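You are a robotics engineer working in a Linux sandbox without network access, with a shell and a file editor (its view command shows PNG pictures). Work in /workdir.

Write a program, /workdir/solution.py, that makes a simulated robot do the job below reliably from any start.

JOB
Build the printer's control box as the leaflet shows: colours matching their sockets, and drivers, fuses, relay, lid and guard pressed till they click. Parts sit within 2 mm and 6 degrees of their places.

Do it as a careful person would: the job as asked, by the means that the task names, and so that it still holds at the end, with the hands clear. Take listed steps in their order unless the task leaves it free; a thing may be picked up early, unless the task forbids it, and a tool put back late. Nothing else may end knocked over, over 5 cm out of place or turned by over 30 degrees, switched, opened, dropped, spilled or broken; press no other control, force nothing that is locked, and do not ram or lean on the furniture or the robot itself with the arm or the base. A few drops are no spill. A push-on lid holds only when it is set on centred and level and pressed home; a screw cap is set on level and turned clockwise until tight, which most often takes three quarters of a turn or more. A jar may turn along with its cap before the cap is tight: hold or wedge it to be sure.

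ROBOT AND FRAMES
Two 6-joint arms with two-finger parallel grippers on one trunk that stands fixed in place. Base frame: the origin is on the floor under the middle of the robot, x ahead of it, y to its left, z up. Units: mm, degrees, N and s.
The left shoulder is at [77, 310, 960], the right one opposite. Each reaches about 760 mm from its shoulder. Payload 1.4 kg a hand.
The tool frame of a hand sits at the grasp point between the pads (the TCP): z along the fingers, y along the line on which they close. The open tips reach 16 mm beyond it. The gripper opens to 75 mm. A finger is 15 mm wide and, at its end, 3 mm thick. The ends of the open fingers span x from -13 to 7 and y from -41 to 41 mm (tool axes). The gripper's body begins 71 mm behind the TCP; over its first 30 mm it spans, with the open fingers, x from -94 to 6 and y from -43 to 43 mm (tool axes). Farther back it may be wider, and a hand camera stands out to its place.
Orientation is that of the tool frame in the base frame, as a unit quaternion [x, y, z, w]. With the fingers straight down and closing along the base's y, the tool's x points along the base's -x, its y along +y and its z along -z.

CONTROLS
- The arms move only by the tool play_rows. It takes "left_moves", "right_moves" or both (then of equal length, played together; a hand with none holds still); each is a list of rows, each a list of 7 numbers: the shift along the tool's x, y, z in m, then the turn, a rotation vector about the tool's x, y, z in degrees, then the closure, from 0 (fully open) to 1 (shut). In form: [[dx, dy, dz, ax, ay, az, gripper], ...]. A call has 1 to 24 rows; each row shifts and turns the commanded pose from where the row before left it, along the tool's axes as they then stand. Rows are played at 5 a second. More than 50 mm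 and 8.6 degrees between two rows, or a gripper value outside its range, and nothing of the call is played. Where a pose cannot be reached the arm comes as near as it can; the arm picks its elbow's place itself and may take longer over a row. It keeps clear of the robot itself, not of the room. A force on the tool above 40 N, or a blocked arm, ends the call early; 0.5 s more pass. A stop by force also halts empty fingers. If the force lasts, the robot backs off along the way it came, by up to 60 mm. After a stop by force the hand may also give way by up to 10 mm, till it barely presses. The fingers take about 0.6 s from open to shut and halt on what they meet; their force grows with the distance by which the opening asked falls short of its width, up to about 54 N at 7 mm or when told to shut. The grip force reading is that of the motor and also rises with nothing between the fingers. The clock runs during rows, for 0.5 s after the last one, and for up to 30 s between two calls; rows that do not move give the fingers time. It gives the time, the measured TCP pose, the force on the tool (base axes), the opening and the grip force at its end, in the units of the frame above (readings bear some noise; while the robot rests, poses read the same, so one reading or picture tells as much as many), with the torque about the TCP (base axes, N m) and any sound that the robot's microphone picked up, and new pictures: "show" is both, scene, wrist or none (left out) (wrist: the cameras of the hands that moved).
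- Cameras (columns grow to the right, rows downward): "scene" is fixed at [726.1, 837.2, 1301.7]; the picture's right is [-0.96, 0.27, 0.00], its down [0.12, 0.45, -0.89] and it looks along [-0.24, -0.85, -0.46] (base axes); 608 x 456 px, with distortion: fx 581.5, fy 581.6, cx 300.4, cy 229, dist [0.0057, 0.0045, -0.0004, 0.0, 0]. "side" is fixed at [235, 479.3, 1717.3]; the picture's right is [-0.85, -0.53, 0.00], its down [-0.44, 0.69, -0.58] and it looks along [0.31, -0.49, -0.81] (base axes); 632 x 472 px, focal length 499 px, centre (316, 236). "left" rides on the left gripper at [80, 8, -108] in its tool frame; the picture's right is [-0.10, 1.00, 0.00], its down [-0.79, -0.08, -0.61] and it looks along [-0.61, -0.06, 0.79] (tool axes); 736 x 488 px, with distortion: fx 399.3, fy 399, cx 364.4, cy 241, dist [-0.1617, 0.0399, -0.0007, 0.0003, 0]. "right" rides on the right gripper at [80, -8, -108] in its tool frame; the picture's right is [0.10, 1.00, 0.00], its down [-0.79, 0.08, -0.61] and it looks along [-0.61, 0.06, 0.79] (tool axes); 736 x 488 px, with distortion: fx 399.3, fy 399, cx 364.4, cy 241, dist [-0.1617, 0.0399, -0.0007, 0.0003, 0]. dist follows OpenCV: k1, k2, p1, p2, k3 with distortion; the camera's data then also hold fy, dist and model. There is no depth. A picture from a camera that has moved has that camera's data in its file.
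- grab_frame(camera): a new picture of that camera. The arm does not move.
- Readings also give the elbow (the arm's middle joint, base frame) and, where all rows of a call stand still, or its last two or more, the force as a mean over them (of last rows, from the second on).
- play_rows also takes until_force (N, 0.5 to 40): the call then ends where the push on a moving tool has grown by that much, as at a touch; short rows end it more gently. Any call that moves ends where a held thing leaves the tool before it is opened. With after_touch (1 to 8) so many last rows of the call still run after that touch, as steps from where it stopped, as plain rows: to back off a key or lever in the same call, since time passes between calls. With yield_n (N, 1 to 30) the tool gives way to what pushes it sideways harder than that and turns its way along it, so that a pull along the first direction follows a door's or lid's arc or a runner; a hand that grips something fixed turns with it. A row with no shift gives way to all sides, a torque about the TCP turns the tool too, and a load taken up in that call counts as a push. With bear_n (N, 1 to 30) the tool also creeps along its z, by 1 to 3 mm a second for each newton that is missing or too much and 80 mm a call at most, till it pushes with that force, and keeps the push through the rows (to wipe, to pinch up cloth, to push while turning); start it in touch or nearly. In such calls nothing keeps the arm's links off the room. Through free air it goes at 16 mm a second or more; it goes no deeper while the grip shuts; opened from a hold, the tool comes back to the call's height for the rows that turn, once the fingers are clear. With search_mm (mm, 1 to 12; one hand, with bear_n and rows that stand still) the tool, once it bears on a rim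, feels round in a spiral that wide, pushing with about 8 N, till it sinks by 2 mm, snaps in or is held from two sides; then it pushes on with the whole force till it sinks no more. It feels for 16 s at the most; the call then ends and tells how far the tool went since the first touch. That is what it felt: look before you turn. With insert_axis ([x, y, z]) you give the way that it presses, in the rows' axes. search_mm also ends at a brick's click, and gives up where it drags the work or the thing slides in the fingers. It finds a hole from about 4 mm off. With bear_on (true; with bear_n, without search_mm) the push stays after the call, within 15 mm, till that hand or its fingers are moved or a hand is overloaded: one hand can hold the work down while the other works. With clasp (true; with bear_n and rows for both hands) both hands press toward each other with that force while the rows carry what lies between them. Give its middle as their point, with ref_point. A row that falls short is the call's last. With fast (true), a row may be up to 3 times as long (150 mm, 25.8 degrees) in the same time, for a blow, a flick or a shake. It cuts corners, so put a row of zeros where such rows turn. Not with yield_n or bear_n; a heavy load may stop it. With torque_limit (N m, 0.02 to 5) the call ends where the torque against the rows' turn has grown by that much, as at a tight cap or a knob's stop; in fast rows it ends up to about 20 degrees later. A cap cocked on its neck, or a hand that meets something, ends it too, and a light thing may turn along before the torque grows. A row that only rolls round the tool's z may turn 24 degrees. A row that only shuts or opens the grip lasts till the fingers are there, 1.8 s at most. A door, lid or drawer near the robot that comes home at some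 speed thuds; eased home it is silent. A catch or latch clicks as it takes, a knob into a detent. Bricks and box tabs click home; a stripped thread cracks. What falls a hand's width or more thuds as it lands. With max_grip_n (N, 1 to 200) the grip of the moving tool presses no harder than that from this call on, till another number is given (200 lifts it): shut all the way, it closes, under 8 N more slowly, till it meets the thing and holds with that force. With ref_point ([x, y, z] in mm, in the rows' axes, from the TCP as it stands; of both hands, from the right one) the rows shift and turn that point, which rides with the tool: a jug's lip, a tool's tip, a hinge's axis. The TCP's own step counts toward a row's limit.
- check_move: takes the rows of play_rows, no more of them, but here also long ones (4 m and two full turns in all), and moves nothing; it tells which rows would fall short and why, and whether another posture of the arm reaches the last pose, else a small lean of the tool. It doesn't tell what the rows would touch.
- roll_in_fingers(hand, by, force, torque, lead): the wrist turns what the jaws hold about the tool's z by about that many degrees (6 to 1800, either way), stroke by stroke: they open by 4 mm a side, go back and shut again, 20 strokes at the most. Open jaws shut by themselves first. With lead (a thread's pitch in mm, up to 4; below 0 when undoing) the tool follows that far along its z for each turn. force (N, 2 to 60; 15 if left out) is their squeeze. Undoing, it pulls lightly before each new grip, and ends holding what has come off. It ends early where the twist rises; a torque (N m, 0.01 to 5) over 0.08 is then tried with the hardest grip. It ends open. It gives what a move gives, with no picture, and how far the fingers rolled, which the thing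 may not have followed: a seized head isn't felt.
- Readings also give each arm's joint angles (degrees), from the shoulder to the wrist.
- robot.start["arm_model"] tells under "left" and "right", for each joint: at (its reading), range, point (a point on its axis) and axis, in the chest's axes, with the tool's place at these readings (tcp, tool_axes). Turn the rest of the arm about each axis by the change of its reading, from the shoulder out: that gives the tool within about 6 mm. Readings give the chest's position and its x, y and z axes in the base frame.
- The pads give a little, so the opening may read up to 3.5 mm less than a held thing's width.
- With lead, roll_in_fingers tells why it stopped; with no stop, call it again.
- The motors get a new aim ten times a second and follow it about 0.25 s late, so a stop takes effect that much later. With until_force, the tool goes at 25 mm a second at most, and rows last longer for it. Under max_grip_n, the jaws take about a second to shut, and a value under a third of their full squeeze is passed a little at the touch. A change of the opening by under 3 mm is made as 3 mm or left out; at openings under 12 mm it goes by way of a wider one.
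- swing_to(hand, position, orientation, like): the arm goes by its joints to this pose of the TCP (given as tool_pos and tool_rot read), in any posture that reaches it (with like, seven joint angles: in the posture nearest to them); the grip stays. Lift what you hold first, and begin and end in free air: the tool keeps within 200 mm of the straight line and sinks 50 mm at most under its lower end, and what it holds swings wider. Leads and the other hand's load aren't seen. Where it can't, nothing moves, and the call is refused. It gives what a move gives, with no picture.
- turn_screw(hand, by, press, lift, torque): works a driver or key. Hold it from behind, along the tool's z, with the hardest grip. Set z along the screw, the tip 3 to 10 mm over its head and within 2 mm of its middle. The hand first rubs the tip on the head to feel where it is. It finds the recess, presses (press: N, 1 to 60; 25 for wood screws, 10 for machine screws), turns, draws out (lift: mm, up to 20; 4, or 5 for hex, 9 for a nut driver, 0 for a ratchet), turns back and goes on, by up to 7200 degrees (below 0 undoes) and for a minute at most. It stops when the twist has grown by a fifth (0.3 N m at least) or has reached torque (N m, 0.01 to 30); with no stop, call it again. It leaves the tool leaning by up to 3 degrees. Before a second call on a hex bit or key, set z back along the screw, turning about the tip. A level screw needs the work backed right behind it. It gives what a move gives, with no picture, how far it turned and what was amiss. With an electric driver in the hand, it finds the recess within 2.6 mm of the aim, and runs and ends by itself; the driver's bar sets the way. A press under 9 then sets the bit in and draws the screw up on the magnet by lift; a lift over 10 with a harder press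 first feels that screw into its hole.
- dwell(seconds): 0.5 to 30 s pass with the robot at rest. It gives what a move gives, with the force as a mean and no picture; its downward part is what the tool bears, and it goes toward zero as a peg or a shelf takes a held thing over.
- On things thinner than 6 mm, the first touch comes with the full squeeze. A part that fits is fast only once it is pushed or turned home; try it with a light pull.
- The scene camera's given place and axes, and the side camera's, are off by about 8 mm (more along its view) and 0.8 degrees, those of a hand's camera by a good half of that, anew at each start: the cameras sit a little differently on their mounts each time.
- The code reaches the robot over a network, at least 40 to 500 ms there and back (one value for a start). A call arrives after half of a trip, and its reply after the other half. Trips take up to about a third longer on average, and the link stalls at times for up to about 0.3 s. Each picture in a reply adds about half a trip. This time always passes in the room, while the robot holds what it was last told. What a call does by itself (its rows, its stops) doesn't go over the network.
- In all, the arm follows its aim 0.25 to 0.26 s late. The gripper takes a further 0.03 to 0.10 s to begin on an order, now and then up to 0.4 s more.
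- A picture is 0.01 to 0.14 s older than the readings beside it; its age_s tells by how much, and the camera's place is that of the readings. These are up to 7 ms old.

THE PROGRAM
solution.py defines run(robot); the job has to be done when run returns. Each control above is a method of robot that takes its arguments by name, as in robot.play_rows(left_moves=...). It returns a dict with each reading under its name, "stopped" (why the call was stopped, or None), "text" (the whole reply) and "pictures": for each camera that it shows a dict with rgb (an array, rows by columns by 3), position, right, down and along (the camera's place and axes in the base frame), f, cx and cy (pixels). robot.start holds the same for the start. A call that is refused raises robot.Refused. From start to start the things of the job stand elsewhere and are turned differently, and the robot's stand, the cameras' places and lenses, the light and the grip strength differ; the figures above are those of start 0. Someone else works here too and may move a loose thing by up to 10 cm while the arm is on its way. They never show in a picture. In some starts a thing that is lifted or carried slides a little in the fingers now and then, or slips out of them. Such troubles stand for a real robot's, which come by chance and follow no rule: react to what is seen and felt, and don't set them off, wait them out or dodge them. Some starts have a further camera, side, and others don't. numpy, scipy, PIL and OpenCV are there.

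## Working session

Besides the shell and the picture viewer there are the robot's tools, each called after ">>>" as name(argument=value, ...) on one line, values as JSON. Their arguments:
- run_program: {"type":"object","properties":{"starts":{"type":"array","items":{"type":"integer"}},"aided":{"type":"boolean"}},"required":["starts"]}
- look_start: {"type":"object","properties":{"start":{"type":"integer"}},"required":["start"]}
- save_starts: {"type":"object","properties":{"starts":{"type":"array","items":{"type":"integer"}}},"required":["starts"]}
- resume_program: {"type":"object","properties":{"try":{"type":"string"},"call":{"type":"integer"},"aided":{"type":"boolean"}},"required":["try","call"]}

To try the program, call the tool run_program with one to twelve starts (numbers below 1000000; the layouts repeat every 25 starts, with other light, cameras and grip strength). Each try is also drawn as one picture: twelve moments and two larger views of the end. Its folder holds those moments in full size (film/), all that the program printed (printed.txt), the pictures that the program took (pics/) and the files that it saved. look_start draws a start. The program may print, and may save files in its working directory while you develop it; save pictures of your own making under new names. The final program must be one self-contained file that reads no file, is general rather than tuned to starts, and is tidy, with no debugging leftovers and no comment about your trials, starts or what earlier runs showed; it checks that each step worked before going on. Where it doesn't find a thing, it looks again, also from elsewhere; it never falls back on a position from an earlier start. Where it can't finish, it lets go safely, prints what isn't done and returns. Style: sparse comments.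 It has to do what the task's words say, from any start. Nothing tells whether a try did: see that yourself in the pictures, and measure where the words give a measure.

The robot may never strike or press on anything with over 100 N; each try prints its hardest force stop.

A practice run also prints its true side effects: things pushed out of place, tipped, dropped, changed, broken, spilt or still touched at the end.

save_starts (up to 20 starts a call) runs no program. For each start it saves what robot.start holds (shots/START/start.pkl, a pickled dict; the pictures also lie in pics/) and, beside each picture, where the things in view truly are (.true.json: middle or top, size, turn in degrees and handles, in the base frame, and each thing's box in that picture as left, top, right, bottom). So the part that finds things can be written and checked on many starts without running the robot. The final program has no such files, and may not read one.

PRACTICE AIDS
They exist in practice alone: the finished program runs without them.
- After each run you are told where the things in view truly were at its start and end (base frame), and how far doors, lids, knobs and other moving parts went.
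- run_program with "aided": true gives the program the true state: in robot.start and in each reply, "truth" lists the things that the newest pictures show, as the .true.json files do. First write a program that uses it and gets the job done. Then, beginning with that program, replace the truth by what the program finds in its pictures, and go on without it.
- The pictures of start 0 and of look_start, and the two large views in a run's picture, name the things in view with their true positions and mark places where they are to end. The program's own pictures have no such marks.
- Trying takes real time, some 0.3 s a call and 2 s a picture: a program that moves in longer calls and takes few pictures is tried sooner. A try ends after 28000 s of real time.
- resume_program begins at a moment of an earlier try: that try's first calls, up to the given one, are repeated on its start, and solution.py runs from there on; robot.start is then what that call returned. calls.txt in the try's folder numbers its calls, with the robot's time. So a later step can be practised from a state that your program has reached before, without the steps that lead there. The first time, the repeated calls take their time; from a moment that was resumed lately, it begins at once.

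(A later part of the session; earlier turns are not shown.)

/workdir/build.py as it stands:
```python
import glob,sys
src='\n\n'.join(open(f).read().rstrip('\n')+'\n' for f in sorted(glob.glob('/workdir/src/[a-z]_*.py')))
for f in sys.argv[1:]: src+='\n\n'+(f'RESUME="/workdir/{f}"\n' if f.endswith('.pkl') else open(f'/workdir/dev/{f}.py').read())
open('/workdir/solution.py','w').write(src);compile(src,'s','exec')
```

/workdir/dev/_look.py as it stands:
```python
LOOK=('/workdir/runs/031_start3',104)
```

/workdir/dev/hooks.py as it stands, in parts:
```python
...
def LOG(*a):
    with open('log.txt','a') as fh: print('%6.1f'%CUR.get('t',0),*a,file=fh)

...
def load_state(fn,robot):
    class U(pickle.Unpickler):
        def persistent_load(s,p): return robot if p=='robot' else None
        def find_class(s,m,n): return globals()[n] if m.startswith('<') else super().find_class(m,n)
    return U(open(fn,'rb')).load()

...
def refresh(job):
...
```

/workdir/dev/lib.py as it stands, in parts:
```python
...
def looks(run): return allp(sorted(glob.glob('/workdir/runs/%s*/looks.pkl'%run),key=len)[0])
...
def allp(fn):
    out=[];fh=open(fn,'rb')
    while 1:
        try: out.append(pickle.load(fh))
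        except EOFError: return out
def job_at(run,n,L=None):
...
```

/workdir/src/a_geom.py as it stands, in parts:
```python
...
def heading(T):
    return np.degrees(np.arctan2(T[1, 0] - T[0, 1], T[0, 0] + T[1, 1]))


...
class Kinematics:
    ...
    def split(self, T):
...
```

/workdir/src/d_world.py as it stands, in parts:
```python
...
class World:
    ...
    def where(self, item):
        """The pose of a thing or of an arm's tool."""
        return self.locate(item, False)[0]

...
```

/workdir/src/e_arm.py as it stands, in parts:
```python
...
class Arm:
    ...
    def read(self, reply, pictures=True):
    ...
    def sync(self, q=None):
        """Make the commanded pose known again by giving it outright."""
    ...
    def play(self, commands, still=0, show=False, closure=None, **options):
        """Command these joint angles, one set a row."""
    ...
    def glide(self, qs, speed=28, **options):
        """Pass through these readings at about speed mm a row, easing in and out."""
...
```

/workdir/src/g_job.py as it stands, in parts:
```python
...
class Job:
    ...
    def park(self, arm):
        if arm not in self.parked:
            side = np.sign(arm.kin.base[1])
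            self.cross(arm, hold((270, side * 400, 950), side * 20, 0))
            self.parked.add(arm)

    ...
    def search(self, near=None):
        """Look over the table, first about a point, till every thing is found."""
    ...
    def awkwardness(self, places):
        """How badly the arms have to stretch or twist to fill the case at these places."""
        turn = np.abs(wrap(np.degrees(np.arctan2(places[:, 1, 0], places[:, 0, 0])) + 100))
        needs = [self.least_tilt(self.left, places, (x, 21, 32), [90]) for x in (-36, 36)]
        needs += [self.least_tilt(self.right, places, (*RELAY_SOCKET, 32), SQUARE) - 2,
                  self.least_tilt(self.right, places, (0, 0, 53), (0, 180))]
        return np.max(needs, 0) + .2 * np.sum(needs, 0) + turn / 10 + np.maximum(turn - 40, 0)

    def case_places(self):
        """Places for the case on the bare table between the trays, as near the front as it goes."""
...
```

```bash
cd /workdir && head -20 dev/t49.py; cat dev/core.py; python - <<'E'
exec(open('/workdir/dev/lib.py').read())
N=allp('/workdir/runs/040_start34/nudges.pkl')
k=[i for i,x in enumerate(N) if x[0]=='right' and abs(x[1][0]-43)<3 and abs(x[1][5]-48)<6]
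for i in k[:36]:
    x=N[i];print(x[6],x[1].round(1),'ask',x[2].round(2),'got',x[3].round(2),'drag',x[4][:,2].round(2))
E
```

```text
exec(open('/workdir/dev/lib.py').read());_e=err
exec(open('/workdir/dev/hooks.py').read());LOG=lambda *a:None;CUR['dt']=0
import glob
rng=np.random.default_rng(0)
for fn in sys.argv[1:]:
    job=refresh(load_state(fn,None));p=job.todo[0];out=[]
    for k in range(6):
        tray=max(job.trays,key=lambda t:t.T[1,3]*(-1 if 'relay' in fn else 1))
        for _ in range(99):
            pt=xf(tray.T,np.r_[rng.uniform(-150,150),rng.uniform(-85,85),0])
            if job.terrain([p]).under(pt[:2]+np.vstack([disc(0,0,r,12) for r in (5,12,20)])).max()<TRAY+1: break
        Rs=[R for R in resting_turns(p.model) if R[2,2]<.9]
        R=Rs[rng.integers(len(Rs))] if 'fuse' not in fn or k>3 else max(Rs,key=lambda R:R[2,0])
        job.world.put(p,job.finder.lay(p.model,pt,spin(2,rng.uniform(0,360))@R,TRAY));s='up%s:'%R[2].round(0).astype(int)
        for n in range(5):
            r=job.seating(p)
            last=bool(r)
            if not r: r=job.plan(p,*job.rests(p))
            if not r: s+=' NONE';break
            s+=' %s%.0f/%.0f'%(r.arm.name[0],tilt_of(p.T@r.grasp),tilt_of(r.place@r.grasp))
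import glob,pickle,sys,time,json
for _f in sorted(glob.glob('/workdir/src/[a-z]_*.py')): exec(compile(open(_f).read(),_f,'exec'))
np.set_printoptions(precision=2,suppress=True,linewidth=170)
exec(open('/workdir/dev/show.py').read())
1 [41.5 48.4 74.  51.4 96.6 47.3] ask [ 0.    0.74 -0.96  0.   -0.23 -0.38] got [ 0.09  0.54 -0.27 -0.11 -0.3  -0.49] drag [-0.12  0.16]
2 [41.6 48.9 73.7 51.3 96.3 46.9] ask [ 0.    0.13 -0.59  0.    0.24  0.13] got [ 0.02 -0.07 -0.13 -0.13  0.32 -0.01] drag [-0.12  0.36]
3 [41.6 48.9 73.6 51.2 96.7 46.8] ask [ 0.    0.13 -0.31  0.    0.    0.22] got [-0.01  0.41 -0.68  0.12  0.02  0.22] drag [-0.12  0.56]
4 [41.6 49.3 72.9 51.3 96.7 47.1] ask [ 0.   -0.21  0.24  0.    0.    0.  ] got [0.   0.08 0.37 0.21 0.   0.03] drag [-0.12  0.38]
5 [41.6 49.3 73.3 51.5 96.7 47.1] ask [ 0.   -0.36  0.   -0.33  0.    0.  ] got [ 0.   -0.37  0.14 -0.59 -0.   -0.04] drag [-0.19  0.38]
6 [41.6 49.  73.4 50.9 96.7 47.1] ask [ 0.   -0.12  0.14  0.    0.    0.  ] got [-0.01 -0.02  0.03 -0.01 -0.   -0.01] drag [-0.19  0.38]
7 [41.6 49.  73.5 50.9 96.7 47. ] ask [ 0.   -0.1   0.12  0.    0.    0.  ] got [ 0.01 -0.01  0.04 -0.03  0.    0.01] drag [-0.09  0.38]
1 [43.1 56.1 56.2 61.  98.2 47.8] ask [ 0.    0.47 -1.46  0.    0.36  0.19] got [ 0.02  0.65 -0.96 -0.16  0.58  0.26] drag [-0.14  0.17]
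2 [43.1 56.7 55.3 60.8 98.8 48.1] ask [ 0.   -0.28 -0.33  0.   -0.21 -0.07] got [ 0.03 -0.37  0.57 -0.35 -0.16  0.03] drag [-0.14  0.37]
3 [43.2 56.4 55.9 60.5 98.6 48.1] ask [ 0.   -0.12 -0.44  0.    0.   -0.08] got [ 0.03 -0.03  0.37 -0.02 -0.01 -0.06] drag [-0.14  0.57]
1 [43.2 55.6 56.  61.4 98.6 48.2] ask [ 0.    0.71 -0.85 -0.66  0.09 -0.15] got [ 0.01  0.12  0.46 -1.82  0.13 -0.2 ] drag [-0.08  0.46]
2 [43.2 55.8 56.5 59.6 98.7 48. ] ask [ 0.   -0.1   0.12  0.    0.    0.  ] got [ 0.01  0.03  0.76 -0.13 -0.01  0.06] drag [-0.08  0.66]
1 [43.2 55.1 56.9 60.6 98.6 48.1] ask [ 0.    1.1  -1.52  0.    0.16  0.  ] got [ 0.03  0.83 -0.19 -0.22  0.36 -0.03] drag [-0.17  0.4 ]
2 [43.3 56.  56.7 60.3 98.9 48.1] ask [ 0.    0.13 -1.07  0.   -0.16  0.  ] got [ 0.02 -0.05  0.09 -0.45  0.09 -0.02] drag [-0.17  0.6 ]
3 [43.3 55.9 56.8 59.9 99.  48.1] ask [ 0.   -0.09 -0.6   0.   -0.21  0.  ] got [-0.02  0.01 -0.42 -0.08 -0.48  0.09] drag [-0.17  0.8 ]
4 [43.3 55.9 56.4 59.8 98.6 48.2] ask [ 0.   -0.15 -0.08  0.    0.26 -0.07] got [-0.04 -0.11  0.41 -0.14  0.15 -0.04] drag [-0.17  0.8 ]
5 [43.2 55.8 56.8 59.7 98.7 48.2] ask [ 0.   -0.12 -0.31  0.    0.09  0.  ] got [ 0.04 -0.35  0.88 -0.21 -0.   -0.05] drag [-0.17  0.8 ]
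6 [43.3 55.5 57.7 59.5 98.7 48.1] ask [ 0.    0.1  -0.93  0.    0.11  0.  ] got [-0.01  0.05 -0.13 -0.26  0.33 -0.05] drag [-0.17  0.8 ]
7 [43.3 55.5 57.6 59.2 99.  48.1] ask [ 0.   -0.11 -0.48  0.   -0.23  0.08] got [ 0.05 -0.27  0.21 -0.17 -0.06  0.15] drag [-0.17  0.8 ]
8 [43.3 55.3 57.8 59.  99.  48.2] ask [ 0.    0.   -0.46  0.   -0.09  0.  ] got [-0.01 -0.02  0.05 -0.04 -0.   -0.01] drag [-0.17  0.8 ]
9 [43.3 55.2 57.8 59.  99.  48.2] ask [ 0.    0.   -0.46  0.   -0.09  0.  ] got [ 0.01 -0.1   0.23 -0.22 -0.08  0.  ] drag [-0.17  0.8 ]
10 [43.3 55.1 58.1 58.8 98.9 48.2] ask [ 0.    0.   -0.43  0.    0.    0.  ] got [-0.   -0.02  0.02 -0.16  0.   -0.02] drag [-0.17  0.8 ]
11 [43.3 55.1 58.1 58.6 98.9 48.2] ask [ 0.   -0.06 -0.26  0.    0.    0.  ] got [ 0.02  0.    0.67 -0.66  0.    0.02] drag [-0.17  0.8 ]
1 [42.7 54.3 53.8 64.3 97.6 47.6] ask [ 0.    0.76 -1.07  0.   -0.3  -0.12] got [-0.02  0.52 -0.03 -0.16 -0.29 -0.01] drag [-0.06  0.37]
2 [42.7 54.8 53.8 64.1 97.3 47.6] ask [ 0.    0.14 -0.86  0.    0.   -0.09] got [ 0.01 -0.01  0.03 -0.67  0.01 -0.03] drag [-0.06  0.57]
3 [42.7 54.8 53.8 63.4 97.3 47.6] ask [ 0.   -0.29  0.    0.    0.    0.07] got [ 0.06 -0.68  1.52 -0.58  0.09  0.18] drag [-0.06  0.8 ]
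4 [42.8 54.2 55.3 62.8 97.4 47.8] ask [ 0.    0.07 -0.86  0.    0.   -0.31] got [-0.02  0.07 -0.11 -0.08 -0.11 -0.48] drag [-0.06  0.8 ]
5 [42.7 54.2 55.2 62.8 97.3 47.3] ask [ 0.    0.   -0.66  0.    0.12  0.19] got [ 0.04  0.25 -0.64  0.33  0.11  0.27] drag [-0.06  0.8 ]
6 [42.8 54.5 54.6 63.1 97.4 47.6] ask [ 0.   -0.11 -0.41  0.    0.09  0.  ] got [ 0.01 -0.1   0.56 -0.21  0.24  0.  ] drag [-0.06  0.8 ]
1 [42.8 54.  54.3 64.2 97.5 47.5] ask [ 0.    1.1  -1.51  0.    0.    0.  ] got [ 0.03  1.06 -1.1   0.17  0.09  0.05] drag [-0.04  0.48]
2 [42.8 55.  53.2 64.4 97.6 47.6] ask [ 0.    0.16 -0.67  0.    0.    0.  ] got [ 0.01 -0.02  0.04 -0.18  0.    0.  ] drag [-0.04  0.68]
3 [42.8 55.  53.2 64.2 97.6 47.6] ask [ 0.    0.07 -0.47  0.    0.    0.  ] got [0. 0. 0. 0. 0. 0.] drag [-0.04  0.8 ]
4 [42.8 55.  53.2 64.2 97.6 47.6] ask [ 0.    0.07 -0.47  0.    0.    0.  ] got [ 0.03 -0.11  0.25 -0.32  0.   -0.09] drag [-0.04  0.8 ]
5 [42.8 54.9 53.5 63.9 97.6 47.5] ask [ 0.    0.   -0.33  0.    0.    0.  ] got [-0.02 -0.05  0.44 -0.39 -0.   -0.02] drag [-0.04  0.8 ]
6 [42.8 54.8 53.9 63.5 97.6 47.5] ask [ 0.  -0.2 -0.3  0.   0.   0. ] got [ 0.02 -0.47  0.46 -0.32  0.   -0.  ] drag [-0.04  0.8 ]
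7 [42.8 54.4 54.4 63.2 97.6 47.5] ask [ 0.    0.07 -0.35  0.    0.    0.  ] got [ 0.01  0.17  0.43 -0.27  0.01  0.14] drag [-0.04  0.8 ]
```

```bash
cd /workdir && cat > dev/t64.py <<'E'
exec(open('/workdir/dev/lib.py').read())
import collections
R=[]
for d in sorted(glob.glob('/workdir/runs/0[234]*_*')):
    if d.split('/')[-1][:3] not in sys.argv[1:]: continue
    try: N=allp(d+'/nudges.pkl')
    except Exception: continue
    R+=[np.r_[x[1],x[2],x[3],x[4][1,2],x[6]] for x in N]
R=np.array(R);print(len(R))
for lo in list(range(30,70,3))+[70,80,90,100]:
    hi=lo+(3 if lo<69 else 10);m=(R[:,2]>=lo)&(R[:,2]<hi);n=m&(R[:,8]<-.25);z=m&(R[:,8]==0)
    if n.sum()>3: print(lo,m.sum(),'neg: ask %.2f got %.2f sd %.2f drag %.2f'%(R[n,8].mean(),R[n,14].mean(),(R[n,14]-R[n,8]).std(),R[n,18].mean()),'| zero: got %.2f sd %.2f'%(R[z,14].mean(),R[z,14].std()),'| nudges/creep %.1f'%(m.sum()/max(1,(m&(R[:,19]==1)).sum())))
E
python dev/t64.py 028 029 030 037 040; sed -n 95,175p src/a_geom.py
```

```text
6294
36 26 neg: ask -0.65 got -0.45 sd 0.72 drag 0.30 | zero: got -0.83 sd 1.79 | nudges/creep 6.5
39 48 neg: ask -0.71 got -0.28 sd 0.69 drag 0.30 | zero: got -1.11 sd 0.38 | nudges/creep 8.0
42 82 neg: ask -0.60 got -0.15 sd 0.96 drag 0.18 | zero: got -0.29 sd 0.51 | nudges/creep 6.8
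45 122 neg: ask -0.78 got -0.14 sd 0.93 drag 0.30 | zero: got -0.30 sd 0.63 | nudges/creep 5.3
48 310 neg: ask -0.57 got -0.45 sd 0.55 drag 0.24 | zero: got -0.05 sd 0.49 | nudges/creep 5.3
51 692 neg: ask -0.62 got -0.34 sd 0.47 drag 0.40 | zero: got 0.16 sd 0.41 | nudges/creep 4.4
54 525 neg: ask -0.67 got -0.39 sd 0.50 drag 0.36 | zero: got 0.09 sd 0.33 | nudges/creep 4.3
57 445 neg: ask -0.62 got -0.40 sd 0.46 drag 0.32 | zero: got 0.03 sd 0.18 | nudges/creep 4.2
60 381 neg: ask -0.67 got -0.28 sd 0.48 drag 0.51 | zero: got 0.16 sd 0.35 | nudges/creep 4.6
63 280 neg: ask -0.65 got -0.35 sd 0.50 drag 0.33 | zero: got 0.05 sd 0.22 | nudges/creep 4.2
66 253 neg: ask -0.59 got -0.46 sd 0.44 drag 0.29 | zero: got -0.02 sd 0.21 | nudges/creep 4.2
69 819 neg: ask -0.62 got -0.43 sd 0.39 drag 0.23 | zero: got 0.02 sd 0.16 | nudges/creep 4.3
70 793 neg: ask -0.60 got -0.40 sd 0.38 drag 0.23 | zero: got 0.03 sd 0.15 | nudges/creep 4.0
80 826 neg: ask -0.60 got -0.39 sd 0.31 drag 0.24 | zero: got 0.02 sd 0.13 | nudges/creep 3.6
90 714 neg: ask -0.58 got -0.41 sd 0.32 drag 0.20 | zero: got 0.01 sd 0.13 | nudges/creep 3.5
100 301 neg: ask -0.63 got -0.47 sd 0.28 drag 0.14 | zero: got 0.01 sd 0.11 | nudges/creep 2.9

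def between(A, B, share):
    share = np.asarray(share, float)[..., None]
    turn = rotvec(A[:3, :3].T @ B[:3, :3])
    return pose(A[:3, 3] + share * (B[:3, 3] - A[:3, 3]), A[:3, :3] @ rot(share * turn))


DOWN = np.diag([-1., 1, -1])
UP = np.array([0., 0, 1])


def aim(yaw, tilt):
    """Tool axes with the fingers down, leaning forward (away from the camera) by tilt."""
    return spin(2, yaw) @ spin(1, -np.asarray(tilt, float)) @ DOWN


class Kinematics:
    """Closed-form model: a vertical joint, three pitch joints, then yaw and roll."""

    def __init__(self, start, hand):
        model, used = start['arm_model'][hand], [0, 1, 3, 4, 5, 6]
        chest = pose(start['chest position'], np.array(start['chest axes'], float).T)
        P = xf(chest, np.array(model['point'])[used])
        A = unit(np.array(model['axis'])[used] @ chest[:3, :3].T)
        T = chest @ pose(model['tcp'], Rotation.from_matrix(np.array(model['tool_axes']).T).as_matrix())
        self.q0, self.limits = np.array(model['at'], float)[used], np.array(model['range'], float)[used]
        self.base = P[0]
        centre = P[5] + A[5] * ((P[4] - P[5]) @ A[5])
        self.wrist = xf(inv(T), centre)
        azimuth, pitch = self.split(T)[:2]
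        plane = (np.vstack([P, centre]) - self.base) @ spin(2, azimuth)
        c = plane[:, 0] + 1j * plane[:, 2]
        self.shoulder, self.links = c[1], (abs(c[2] - c[1]), abs(c[3] - c[2]))
        self.stub = (c[6] - c[3]) * np.exp(1j * np.radians(pitch))
        M = spin(2, azimuth) @ spin(1, pitch)
        self.signs = np.sign([A[0, 2], *(A[1:4] @ M[:, 1]), A[4] @ M[:, 0], -A[5] @ T[:3, 2]])
        self.zero = self.q0 - self.signs * self.angles(T)

    def split(self, T):
        w = xf(T, self.wrist) - self.base
        azimuth = np.degrees(np.arctan2(w[..., 1], w[..., 0]))
        R = spin(2, -azimuth) @ T[..., :3, :3] @ DOWN
        pitch, yaw, roll = np.degrees([np.arctan2(R[..., 0, 2], R[..., 2, 2]),
                                       np.arcsin(np.clip(-R[..., 1, 2], -1, 1)),
                                       np.arctan2(R[..., 1, 0], R[..., 1, 1])])
        return azimuth, pitch, yaw, roll, np.hypot(w[..., 0], w[..., 1]) + 1j * w[..., 2]

    def angles(self, T, straightest=1):
        azimuth, pitch, yaw, roll, w = self.split(T)
        c = w - self.stub * np.exp(-1j * np.radians(pitch)) - self.shoulder
        a, b = self.links
        d = np.clip(np.abs(c), abs(a - b) + 1, abs(a + b * np.exp(1j * np.radians(straightest))))
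        upper = -np.degrees(np.angle(c) + np.arccos((a * a + d * d - b * b) / (2 * a * d)))
        fore = -np.degrees(np.angle(c) - np.arccos((b * b + d * d - a * a) / (2 * b * d)))
        return np.stack([azimuth, upper, fore - upper, pitch - fore, yaw, roll], -1)

    def joints(self, T, straightest=1):
        """Joint angles for tool poses; a pose that needs a straighter elbow is drawn toward the shoulder."""
        return self.zero + self.signs * self.angles(T, straightest)

    def chain(self, q):
        a = (q - self.zero) * self.signs
        pitch = np.cumsum(a[..., 1:4], -1)
        return a, pitch[..., 2], np.exp(-1j * np.radians(pitch)) * [*self.links, self.stub]

    def tool(self, q):
        a, pitch, links = self.chain(q)
        w = self.shoulder + links.sum(-1)
        Z = spin(2, a[..., 0])
        R = Z @ spin(1, pitch) @ spin(0, a[..., 4]) @ spin(2, a[..., 5]) @ DOWN
        return pose(self.base + Z[..., 0] * w.real[..., None] + UP * w.imag[..., None] - R @ self.wrist, R)

    def jacobian(self, q):
        """Twist of the tool, in its own axes, for a degree of each joint."""
        return untwist(inv(self.tool(q)) @ self.tool(q + .01 * np.eye(6))).T * 100

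    def slack(self, q):
        """About how many degrees are left to a joint's end, to a stretched elbow or to the trunk."""
        ends = np.minimum(q - self.limits[:, 0] - [0, 0, 24, 0, 20, 0], self.limits[:, 1] - q - [0, 0, 16, 0, 0, 0])
        ahead = xf(self.tool(q), [(0, 0, 0), (80, 0, -108)])[..., 0] - self.base[0] - [185, 98]
        return np.minimum(ends.min(-1), ahead.min(-1) / 2)
```

```bash
cd /workdir && cat > dev/exp1.py <<'E'
def build(self):
    arm=self.right
    for a in self.arms: a.sync()
    self.park(self.left)
    for q in ([43,40,56,70,98,48],[20,40,48,75,92,20],[20,30,75,60,92,20]):
        q=np.array(q,float);arm.glide(np.linspace(arm.q,q,10));print('at',arm.q-q)
        for lead in (-2,-1.3,2):
            out=[]
            for k in range(6):
                arm.play([q+lead*np.eye(6)[2]]*2+[q],1);out.append((arm.q-q)[1:4].round(2))
            print(' lead',lead,*out)
            arm.sync(q);arm.play([],3);print('   sync',(arm.q-q)[1:4])
    self.todo=[]
Job.build=build
E
python build.py show hooks exp1
```

```text
(no output)
```

>>> run_program(starts=[34])

```text
start 34: the program ran to its end; ended at 120 s after 79 calls; force stops 0; side effects: none; picture: runs/041_start34/film.png
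truly, at the start (base frame, mm): controller case middle [513.0, 6.0, 761.0], turned -15.0 degrees; main board middle [486.0, 196.0, 765.0], turned -89.0 degrees; case fan middle [518.0, -448.0, 755.0], turned 1.0 degrees; stepper driver middle [449.0, 335.0, 765.0], turned -89.0 degrees; stepper driver middle [449.0, 293.0, 765.0], turned -89.0 degrees; stepper driver middle [514.0, 336.0, 765.0], turned -89.0 degrees; stepper driver middle [514.0, 294.0, 765.0], turned -89.0 degrees; blade fuse middle [448.0, 383.0, 764.0], turned -89.0 degrees; blade fuse middle [513.0, 384.0, 764.0], turned -89.0 degrees; relay middle [484.0, -386.0, 762.0], turned 73.0 degrees; case lid middle [470.0, -163.0, 781.0], turned -92.0 degrees; fan guard middle [413.0, -375.0, 758.0], turned -27.0 degrees; lid tray middle [463.0, -241.0, 754.0], turned -92.0 degrees; board tray middle [480.0, 274.0, 755.0], turned -89.0 degrees; battery cell middle [610.0, 490.0, 759.0], turned 0.0 degrees; soldering iron middle [725.0, -240.0, 789.0], turned -90.0 degrees
truly, at the end (base frame, mm): controller case middle [513.0, 6.0, 761.0], turned -15.0 degrees; main board middle [486.0, 196.0, 765.0], turned -89.0 degrees; case fan middle [518.0, -448.0, 755.0], turned 1.0 degrees; stepper driver middle [449.0, 335.0, 765.0], turned -89.0 degrees; stepper driver middle [449.0, 293.0, 765.0], turned -89.0 degrees; stepper driver middle [514.0, 336.0, 765.0], turned -89.0 degrees; stepper driver middle [514.0, 294.0, 765.0], turned -89.0 degrees; blade fuse middle [448.0, 383.0, 764.0], turned -89.0 degrees; blade fuse middle [513.0, 384.0, 764.0], turned -89.0 degrees; relay middle [484.0, -386.0, 762.0], turned 73.0 degrees; case lid middle [470.0, -163.0, 781.0], turned -92.0 degrees; fan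 guard middle [413.0, -375.0, 758.0], turned -27.0 degrees; board tray middle [480.0, 274.0, 755.0], turned -89.0 degrees; lid tray middle [463.0, -241.0, 754.0], turned -92.0 degrees; red lead middle [483.0, -520.0, 752.0]; green lead middle [483.0, -588.0, 752.0]
truly, parts that move: brass insert slides from 0 (shut) to 3 (open) mm: 0 at the start, 0 to 0 on the way, 0 at the end
at [-0.24 -0.2   0.7  -0.69  0.02 -0.  ]
 lead -2 [ 0.08 -0.47 -0.06] [ 0.1  -0.54 -0.02] [ 0.08 -0.5  -0.03] [ 0.1  -0.54 -0.01] [ 0.08 -0.5  -0.03] [ 0.06 -0.46 -0.04]
   sync [ 0.02 -0.36 -0.11]
 lead -1.3 [-0.11 -0.42 -0.25] [ 0.03 -0.08 -0.06] [-0.02  0.02 -0.11] [-0.02  0.02 -0.11] [-0.02  0.02 -0.11] [ 0.03 -0.11 -0.03]
   sync [ 0.   -0.04 -0.07]
 lead 2 [0.04 1.37 0.03] [ 0.    1.4  -0.05] [-0.03  0.94 -0.1 ] [-0.02  1.52 -0.05] [ 0.    1.46 -0.  ] [0.12 1.33 0.16]
   sync [-0.04  1.54 -0.07]
at [ 0.21 -0.76 -0.22  0.16 -0.11  0.01]
 lead -2 [-0.69 -0.67  0.27] [-0.63 -1.44  0.24] [-0.82 -0.86  0.13] [-0.82 -0.86  0.13] [-0.82 -0.81  0.08] [-0.84 -0.76  0.05]
   sync [-0.67 -1.03  0.29]
 lead -1.3 [-0.72 -0.44  0.18] [-0.75 -0.35  0.13] [-0.53 -0.98  0.31] [-0.61  0.16  0.13] [-0.6   0.08  0.06] [-0.54 -0.04  0.12]
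   sync [-0.58  0.06  0.05]
 lead 2 [-0.45  0.77  0.18] [-0.52  0.98  0.08] [-0.66  0.84 -0.01] [-0.57  1.58 -0.07] [-0.56  1.06 -0.08] [-0.69  0.99 -0.24]
   sync [-0.61  0.82 -0.11]
at [ 0.16 -0.13  0.42 -0.62 -0.05 -0.  ]
 lead -2 [-0.15 -0.6  -0.46] [-0.05 -1.09 -0.22] [-0.05 -1.07 -0.24] [-0.07 -1.01 -0.27] [-0.08 -1.   -0.28] [-0.09 -0.96 -0.3 ]
   sync [-0.03 -1.05 -0.18]
 lead -1.3 [-0.11 -0.38 -0.37] [-0.12 -0.35 -0.38] [-0.12 -0.33 -0.4 ] [-0.14 -0.3  -0.41] [-0.14 -0.3  -0.41] [-0.14 -0.3  -0.41]
   sync [-0.05 -0.41 -0.29]
 lead 2 [ 0.01  0.79 -0.18] [-0.07  0.87 -0.29] [-0.05  0.84 -0.28] [-0.05  0.83 -0.26] [-0.05  0.82 -0.26] [-0.03  0.77 -0.23]
   sync [-0.12  0.87 -0.35]
The control box is built.
t 119.9
```

```bash
cd /workdir && cat > dev/t63.py <<'E'
exec(open('/workdir/dev/lib.py').read())
exec(open('/workdir/dev/hooks.py').read());LOG=lambda *a:None;CUR['dt']=0
import re,time
for d in sorted(glob.glob('/workdir/runs/0[34]*_*')):
    run=d.split('/')[-1]
    if run[:3] not in sys.argv[1:]: continue
    txt=open(d+'/log.txt').read();out=[]
    for key in ('driver1','driver4'):
        j=refresh(load_state(glob.glob(d+'/state_*_%s.pkl'%key)[0],None))
        T=j.world.where(j.case);pl=j.case_places();c=j.awkwardness(pl);k=c.argmin()
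        out.append('now %4.1f min %4.1f yaw %4.0f best %4.0f'%(j.awkwardness(T[None])[0],c[k],heading(T),heading(pl[k])))
    print(run,*out,re.search(r'PLAN driver 4 .*?tilt (-?\d+ -?\d+) \[.*?\] (\[.*?\])',txt).groups(),sep=' | ')
E
python dev/t63.py 037 040; grep -n "" runs/040_start26/log.txt | awk '/PLAN driver 4/{f=1} /TROUBLE/{exit} f' | grep -v "  + " | cut -c1-120 | head -50
```

```text
037_start0 | now 35.4 min 95.4 yaw  -90 best  -90 | now 35.4 min 95.4 yaw  -90 best  -90 | ('39 31', '[ 47.  60.  57.  35. 115.  38.]')
037_start10 | now 12.6 min 43.0 yaw  -90 best  -90 | now 12.6 min 43.0 yaw  -90 best  -90 | ('24 15', '[ 47.  60.  55.  54. 102.  43.]')
037_start11 | now  3.4 min 45.0 yaw  -90 best  -98 | now  3.4 min 45.0 yaw  -90 best  -98 | ('15 6', '[38. 60. 55. 60. 96. 40.]')
037_start12 | now  2.2 min 23.8 yaw  -98 best  -90 | now  2.3 min 23.8 yaw  -97 best  -90 | ('15 6', '[47. 60. 56. 59. 96. 43.]')
037_start13 | now  7.8 min 44.2 yaw  -90 best  -90 | now  7.7 min 44.2 yaw  -91 best  -90 | ('21 12', '[ 44.  59.  57.  54. 100.  43.]')
037_start15 | now 20.2 min 55.9 yaw  -90 best  -98 | now 20.2 min 55.9 yaw  -90 best  -98 | ('12 4', '[31. 51. 73. 54. 94. 36.]')
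037_start16 | now 34.2 min 83.8 yaw  -90 best  -98 | now 34.2 min 83.8 yaw  -90 best  -98 | ('39 30', '[ 50.  61.  55.  37. 113.  43.]')
037_start17 | now  2.3 min 24.2 yaw  -97 best  -98 | now  2.3 min 24.2 yaw  -97 best  -98 | ('12 3', '[41. 51. 74. 53. 91. 33.]')
037_start18 | now 28.1 min 91.0 yaw  -91 best  -98 | now 28.1 min 91.4 yaw  -91 best  -90 | ('30 21', '[ 37.  61.  55.  49. 103.  33.]')
037_start9 | now  6.2 min 45.3 yaw  -90 best -105 | now  6.2 min 43.3 yaw  -90 best -105 | ('17 9', '[39. 59. 58. 57. 98. 39.]')
040_start25 | now 33.4 min 95.4 yaw  -90 best  -90 | now 33.4 min 95.4 yaw  -90 best  -90 | ('38 30', '[ 47.  60.  58.  35. 114.  38.]')
170: 538.2 PLAN driver 4 left w 12.0 tilt 15 6 [ -6.  42.  93.  28.  90. -10.] [33. 61. 54. 62. 99. 60.] to [455.  32. 7
171: 543.8   look074 l driver 4 0.74,s0 n185
172: 547.0   look075 l driver 4 0.81,s0 n182
173: 550.2   look076 l driver 4 0.79,s1 n183
174: 556.0   creep True 4
175: 560.7   look077 l driver 4 0.78,s0 n117
176: 560.7  took driver 4 11.1 [ 0.01  0.04 -0.45 -0.13 -0.1   0.  ]
177: 566.2   look078 l driver 4 0.67,s0 n124
179: 569.0   look079 l driver 4 0.73,s0 n115
181: 577.1   creep True 5
182: 577.9   look080 l driver 4 0.67,s0 n117
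184: 579.6   creep True 1
185: 580.4   look081 l driver 4 0.71,s0 n116
187: 595.2   creep True 10
188: 596.0   look082 l driver 4 0.71,s0 n124
190: 616.4   creep False 14
191: 617.2   look083 l driver 4 0.71,s0 n127
193: 641.1   creep False 14
194: 641.9   look084 l driver 4 0.68,s0 n127
196: 641.9  lined driver 4 [-0.  0.] [11.57  6.27 27.29 -8.    4.66  0.39]
197: 645.1   sink [8.74 4.83 8.17] [-1.77  1.2   0.48]
198: 647.3   look085 l case 0.69,s19 n168; board 0.52,s4/0.52,s0 n433
199: 651.2   look086 l driver 4 0.71,s0 n123
201: 656.8   creep True 3
202: 657.6   look087 l driver 4 0.69,s0 n123
204: 677.7   creep False 14
205: 678.5   look088 l driver 4 0.70,s0 n129
207: 701.0   creep False 14
208: 701.9   look089 l driver 4 0.72,s0 n122
210: 711.9   creep False 5
211: 715.1   look090 l driver 4 0.65,s0 n110Traceback (most recent call last):
  File "/workdir/dev/t63.py", line 10, in <module>
    T=j.world.where(j.case);pl=j.case_places();c=j.awkwardness(pl);k=c.argmin()
                                                                     ~~~~~~~~^^
ValueError: attempt to get argmin of an empty sequence
```

```bash
cd /workdir && python - <<'E'
exec(open('/workdir/dev/lib.py').read())
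N=allp('/workdir/runs/040_start26/nudges.pkl');L=looks('040_start26')
for n in range(77,91): print(n,L[n]['q'].round(1),L[n]['things']['board'][0][:3,3].round(1),L[n]['x'][:6].round(1),L[n]['x'][8],L[n]['x'][14])
k=[i for i,x in enumerate(N) if abs(x[1][0]-33)<2 and x[1][1]>57]
for i in k[:34]:
    x=N[i];print(x[6],x[1].round(1),'ask',x[2].round(2),'got',x[3].round(2),'drag',x[4][:,2].round(2))
j,a,v=job_at('040_start26',79,L);print(a.kin.zero,a.kin.links,a.kin.limits)
E
```

```text
77 [ -5.4  39.6  91.7  32.3  89.9 -10.1] [417.6  53.1 761.5] [-0.8 -0.2  1.   1.9 -1.9  1.9] -0.361582222312639 -0.0367100551852888
78 [33.1 60.2 48.3 69.3 98.8 59.8] [417.6  53.1 761.5] [-0.8 -0.2  1.   1.9 -1.9  1.9] -0.361582222312639 -0.0367100551852888
79 [33.  60.2 51.6 65.2 98.5 59.7] [417.8  53.3 761.5] [-0.8 -0.2  1.   1.9 -1.9  1.9] -0.36739440604558754 -0.030592179511627075
80 [32.8 61.5 49.4 66.1 99.1 59.9] [417.8  53.4 761.5] [-0.7 -0.2  1.   1.8 -1.9  1.9] -0.36130174510353896 -0.027173006562759984
81 [32.9 61.4 49.5 66.1 98.7 59.9] [417.8  53.3 761.5] [-0.8 -0.2  1.   1.9 -1.9  1.9] -0.3619096419838579 -0.02598823239434602
82 [32.9 63.  45.8 68.9 98.7 59.9] [417.8  53.3 761.5] [-0.8 -0.2  1.   1.8 -1.9  1.9] -0.3611529671479432 -0.0264718224777453
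83 [33.  65.7 39.7 73.1 99.1 59.6] [417.7  53.4 761.5] [-0.8 -0.2  1.   1.8 -1.9  1.9] -0.3610506389851313 -0.03371440629724742
84 [33.1 69.6 30.7 78.3 99.4 60.2] [417.8  53.4 761.5] [-0.8 -0.2  1.   1.9 -1.9  1.9] -0.35934674367998526 -0.026353615424349046
85 [33.1 77.5 18.6 83.3 99.3 60.2] [419.3  53.2 760.8] [-0.7 -0.   0.7  2.  -1.9  1.9] -0.3081841379869745 0.07184799234938558
86 [32.9 60.6 50.1 66.  98.2 59.5] [419.   52.9 760.6] [-0.7 -0.   0.7  2.  -1.9  1.9] -0.3081841379869745 0.07184799234938558
87 [32.7 61.8 48.6 66.7 99.1 59.6] [419.1  53.4 760.8] [-0.7  0.   0.6  2.  -1.9  1.9] -0.3034200582234285 0.07436948625466863
88 [33.  64.4 42.9 70.7 98.8 60. ] [419.   53.3 760.8] [-0.7  0.   0.6  2.  -1.9  1.9] -0.30444456251438695 0.07491947412127499
89 [33.  73.9 25.5 82.1 99.1 59.6] [419.   53.3 760.8] [-0.7  0.   0.6  2.  -1.9  1.9] -0.3040917114264479 0.07632403095110141
90 [33.2 75.2 24.5 83.2 99.4 59.8] [419.1  53.3 760.8] [-0.7  0.1  0.6  2.  -1.9  1.9] -0.2943928635540234 0.09298096201315308
1 [33.  60.2 51.6 65.2 98.5 59.7] ask [-0.42  0.65 -0.81  0.    0.   -0.15] got [-0.24  1.29 -1.19  0.04 -0.14 -0.34] drag [ 0.04 -0.01]
2 [32.8 61.5 50.4 65.2 98.3 59.4] ask [-0.43 -0.59  0.26  0.    0.    0.  ] got [-0.23 -0.09  0.09  0.23  0.07  0.01] drag [ 0.04 -0.2 ]
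3 [32.5 61.4 50.5 65.4 98.4 59.4] ask [ 0.   -0.45  0.    0.    0.6   0.52] got [ 0.11 -0.14 -0.81  0.26  0.44  0.44] drag [ 0.12 -0.2 ]
4 [32.7 61.2 49.7 65.7 98.8 59.8] ask [ 0.   -0.12  0.44  0.    0.2   0.  ] got [ 0.13 -0.04  0.17  0.14  0.24  0.14] drag [ 0.12 -0.2 ]
5 [32.8 61.2 49.8 65.8 99.1 60. ] ask [ 0.    0.    0.    0.    0.   -0.38] got [ 0.06  0.02 -0.04  0.1   0.08 -0.05] drag [ 0.26 -0.2 ]
1 [32.8 61.5 49.4 66.1 99.1 59.9] ask [ 0.    0.    0.11  0.   -0.35 -0.26] got [ 0.   -0.19  0.29 -0.12 -0.26 -0.02] drag [ 0.15 -0.12]
1 [32.9 61.4 49.5 66.1 98.7 59.9] ask [ 0.    0.    0.09  0.    0.   -0.21] got [-0.03 -0.14  0.22  0.06 -0.07 -0.12] drag [ 0.04 -0.07]
2 [32.8 61.3 49.7 66.1 98.7 59.8] ask [ 0.    0.2  -0.22  0.    0.   -0.19] got [ 0.03  0.31 -0.44  0.06  0.08  0.02] drag [-0.03 -0.07]
3 [32.9 61.6 49.3 66.2 98.8 59.8] ask [ 0.   -0.1   0.18  0.    0.    0.  ] got [ 0.    0.04 -0.07  0.35 -0.01 -0.08] drag [-0.03 -0.18]
4 [32.9 61.6 49.2 66.5 98.7 59.7] ask [ 0.    0.09 -0.22  0.    0.    0.  ] got [-0.02  0.48 -1.31  0.35  0.01  0.06] drag [ 0.1  -0.18]
5 [32.8 62.1 47.9 66.9 98.8 59.8] ask [ 0.   -0.18  0.65  0.    0.    0.  ] got [ 0.07 -0.12 -0.45  0.67  0.08  0.07] drag [ 0.1  -0.38]
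6 [32.9 62.  47.4 67.5 98.8 59.8] ask [ 0.    0.37  0.23  0.   -0.1  -0.18] got [ 0.    0.85 -0.4   0.43 -0.27 -0.18] drag [ 0.3  -0.38]
7 [32.9 62.8 47.  68.  98.6 59.7] ask [ 0.   -0.17  0.    0.    0.17 -0.1 ] got [-0.03  0.03 -0.79  0.42  0.01 -0.03] drag [ 0.5  -0.38]
8 [32.9 62.9 46.3 68.4 98.6 59.6] ask [0.   0.   0.26 0.   0.15 0.  ] got [ 0.04 -0.2  -0.61  0.41  0.41 -0.  ] drag [ 0.5  -0.38]
9 [32.9 62.7 45.7 68.8 99.  59.6] ask [ 0.    0.5   0.34  0.   -0.24  0.  ] got [-0.01  0.13  0.8   0.04 -0.19  0.04] drag [ 0.7  -0.38]
10 [32.9 62.8 46.5 68.8 98.8 59.7] ask [ 0.    0.14  0.   -0.38  0.    0.13] got [ 0.01  0.12 -0.44  0.01  0.02  0.23] drag [ 0.5  -0.38]
1 [32.9 63.  45.8 68.9 98.7 59.9] ask [ 0.    0.22  0.    0.    0.17 -0.41] got [ 0.05  0.12 -0.02  0.06  0.41 -0.33] drag [ 0.3  -0.23]
2 [33.  63.1 45.8 69.  99.1 59.6] ask [ 0.    0.1   0.    0.   -0.17  0.15] got [ 0.01  0.23 -0.93  0.65 -0.07  0.37] drag [ 0.3  -0.23]
3 [33.  63.4 44.9 69.6 99.1 60. ] ask [ 0.    0.33  0.    0.   -0.09 -0.41] got [-0.04  0.66  0.06  0.06 -0.19 -0.34] drag [ 0.3  -0.23]
4 [32.9 64.  44.9 69.7 98.9 59.6] ask [ 0.   -0.31 -0.1   0.    0.09  0.12] got [ 0.06  0.14 -1.43  0.17  0.2   0.22] drag [ 0.3  -0.23]
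5 [33.  64.2 43.5 69.9 99.1 59.8] ask [ 0.   -0.38  1.13  0.    0.    0.  ] got [-0.03 -0.19  0.48  0.34 -0.19 -0.22] drag [ 0.3  -0.43]
6 [33.  64.  44.  70.2 98.9 59.6] ask [0.   0.   0.18 0.   0.13 0.16] got [-0.    0.11 -0.22  0.22  0.09  0.37] drag [ 0.5  -0.43]
7 [33.  64.1 43.8 70.4 99.  60. ] ask [ 0.    0.14  0.    0.    0.   -0.51] got [ 0.02  0.31 -0.41  0.24 -0.01 -0.33] drag [ 0.7  -0.43]
8 [33.  64.4 43.4 70.6 99.  59.7] ask [0.   0.   0.15 0.   0.   0.  ] got [ 0.01  0.1  -0.28  0.5  -0.01 -0.08] drag [ 0.7  -0.43]
9 [33.  64.5 43.1 71.1 99.  59.6] ask [ 0.    0.06  0.   -0.18  0.07  0.16] got [ 0.04  0.32 -0.98  0.43  0.09  0.13] drag [ 0.8  -0.43]
10 [33.  64.8 42.1 71.6 99.  59.7] ask [0.   0.16 0.13 0.   0.07 0.  ] got [-0.04  0.18  0.09  0.29  0.07  0.01] drag [ 0.8  -0.43]
11 [33.  65.  42.2 71.9 99.1 59.7] ask [ 0.    0.    0.   -0.28  0.    0.  ] got [-0.   -0.05 -0.01 -0.19 -0.08 -0.02] drag [ 0.8  -0.43]
12 [33.  65.  42.2 71.7 99.  59.7] ask [0.   0.   0.   0.   0.08 0.34] got [-0.01 -0.22 -0.29  0.19  0.01  0.22] drag [ 0.8  -0.43]
13 [33.  64.7 41.9 71.9 99.  59.9] ask [0.  0.4 0.  0.  0.  0. ] got [ 0.01  0.68 -0.98  0.46 -0.    0.03] drag [ 0.8  -0.43]
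14 [33.  65.4 40.9 72.3 99.  59.9] ask [ 0.    0.08  0.24  0.    0.   -0.27] got [-0.04  0.14 -0.94  0.6  -0.   -0.42] drag [ 0.8  -0.43]
1 [33.  65.7 39.7 73.1 99.1 59.6] ask [ 0.    0.    1.1  -0.56  0.11  0.16] got [-0.04 -0.17  0.93 -0.43  0.15  0.08] drag [ 0.48 -0.26]
2 [33.  65.5 40.7 72.7 99.2 59.7] ask [0.   0.24 0.   0.   0.   0.2 ] got [ 0.05 -0.03 -1.69  1.01 -0.06  0.22] drag [ 0.57 -0.26]
3 [33.  65.5 39.  73.7 99.1 59.9] ask [ 0.    0.46  1.29 -0.7   0.   -0.18] got [ 0.03  0.69  0.51 -0.47  0.06 -0.02] drag [ 0.57 -0.26]
4 [33.1 66.2 39.5 73.2 99.2 59.9] ask [ 0.    0.    0.39  0.    0.   -0.15] got [-0.01  0.25 -1.75  1.18  0.01 -0.03] drag [ 0.77 -0.26]
[-0.01 90.   13.78 76.22 90.01 -0.01] (np.float64(263.9535559650584), np.float64(252.21922941568508)) [[-148.  173.]
 [ -88.  118.]
 [   2.  175.]
 [ -88.   88.]
 [   2.  178.]
 [-118.  118.]]
```

```bash
cd /workdir && cat dev/mk.py dev/fromlook.py; cat > dev/tr.py <<'E'
def trial(job):
    arm=job.left
    def probe(tag):
        out=[]
        for k in range(5):
            q=arm.q;arm.play([q+[0,0,0,0,0,1.2*(-1)**k]]*2+[q],1);out.append((arm.q-q)[1:4].round(2))
        print(tag,arm.q.round(1),*out)
    print('cmd',arm.cmd,'q',arm.q)
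    probe('before')
    q=arm.q;arm.sync(arm.cmd);print('sync moved',arm.q-q)
    probe('after')
    probe('after')
E
cat runs/040_start26/solution.py | grep -n "def sync" 
```

```text
# python dev/mk.py RUN LOOK [extra dev files]
import sys,glob,pickle,subprocess
d=glob.glob('/workdir/runs/%s'%sys.argv[1])[0];n=int(sys.argv[2]);fh=open(d+'/looks.pkl','rb')
for _ in range(n+1): l=pickle.load(fh)
st=max(f for f in glob.glob(d+'/state_*.pkl') if int(f.split('state_')[1][:3])<=l['call'])
open('/workdir/dev/_look.py','w').write('LOOK=(%r,%d)\n'%(d,n))
subprocess.run(['python','/workdir/build.py','show','hooks',st.replace('/workdir/',''),'_look','fromlook',*sys.argv[3:]]);print('call',l['call'],st)
def before(job):
    fh=open(LOOK[0]+'/looks.pkl','rb')
    for _ in range(LOOK[1]+1): l=pickle.load(fh)
    w=job.world;w.x=l['x'].copy();w.P=l['P'].astype(float);w.P=(w.P+w.P.T)/2;a=job.left if l['hand']=='left' else job.right
    for b in job.arms: b.read(job.robot.start,False);b.seen_at=b.q
    a.q=l['q'];a.lash=min((-1,0,1),key=lambda k:(setattr(a,'lash',k),np.abs(w.where(a)-l['tool']).max())[1])
    by={t.name:t for t in w.things};by.update(left=job.left,right=job.right)
    for t in w.things:
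        if t.name=='tray': continue
        if t.name not in l['things']: t.T=t.parent=None;continue
        T,p=l['things'][t.name];t.parent=by.get(p);t.T=T if p is None else inv(l['cam'] if p in('left','right') else l['things'][p][0])@T
        if p in('left','right'): t.plan=Plan(a,None,a.width+.8,a.width+18,None);a.closure=1
    if not job.load(a): a.closure=1-a.width/75
    job.parked=set();job.busy=a;job.robot.n=l['call']
    for b in job.arms: b.sync()
    if 'trial' in globals(): trial(job)
899:    def sync(self, q=None):
```

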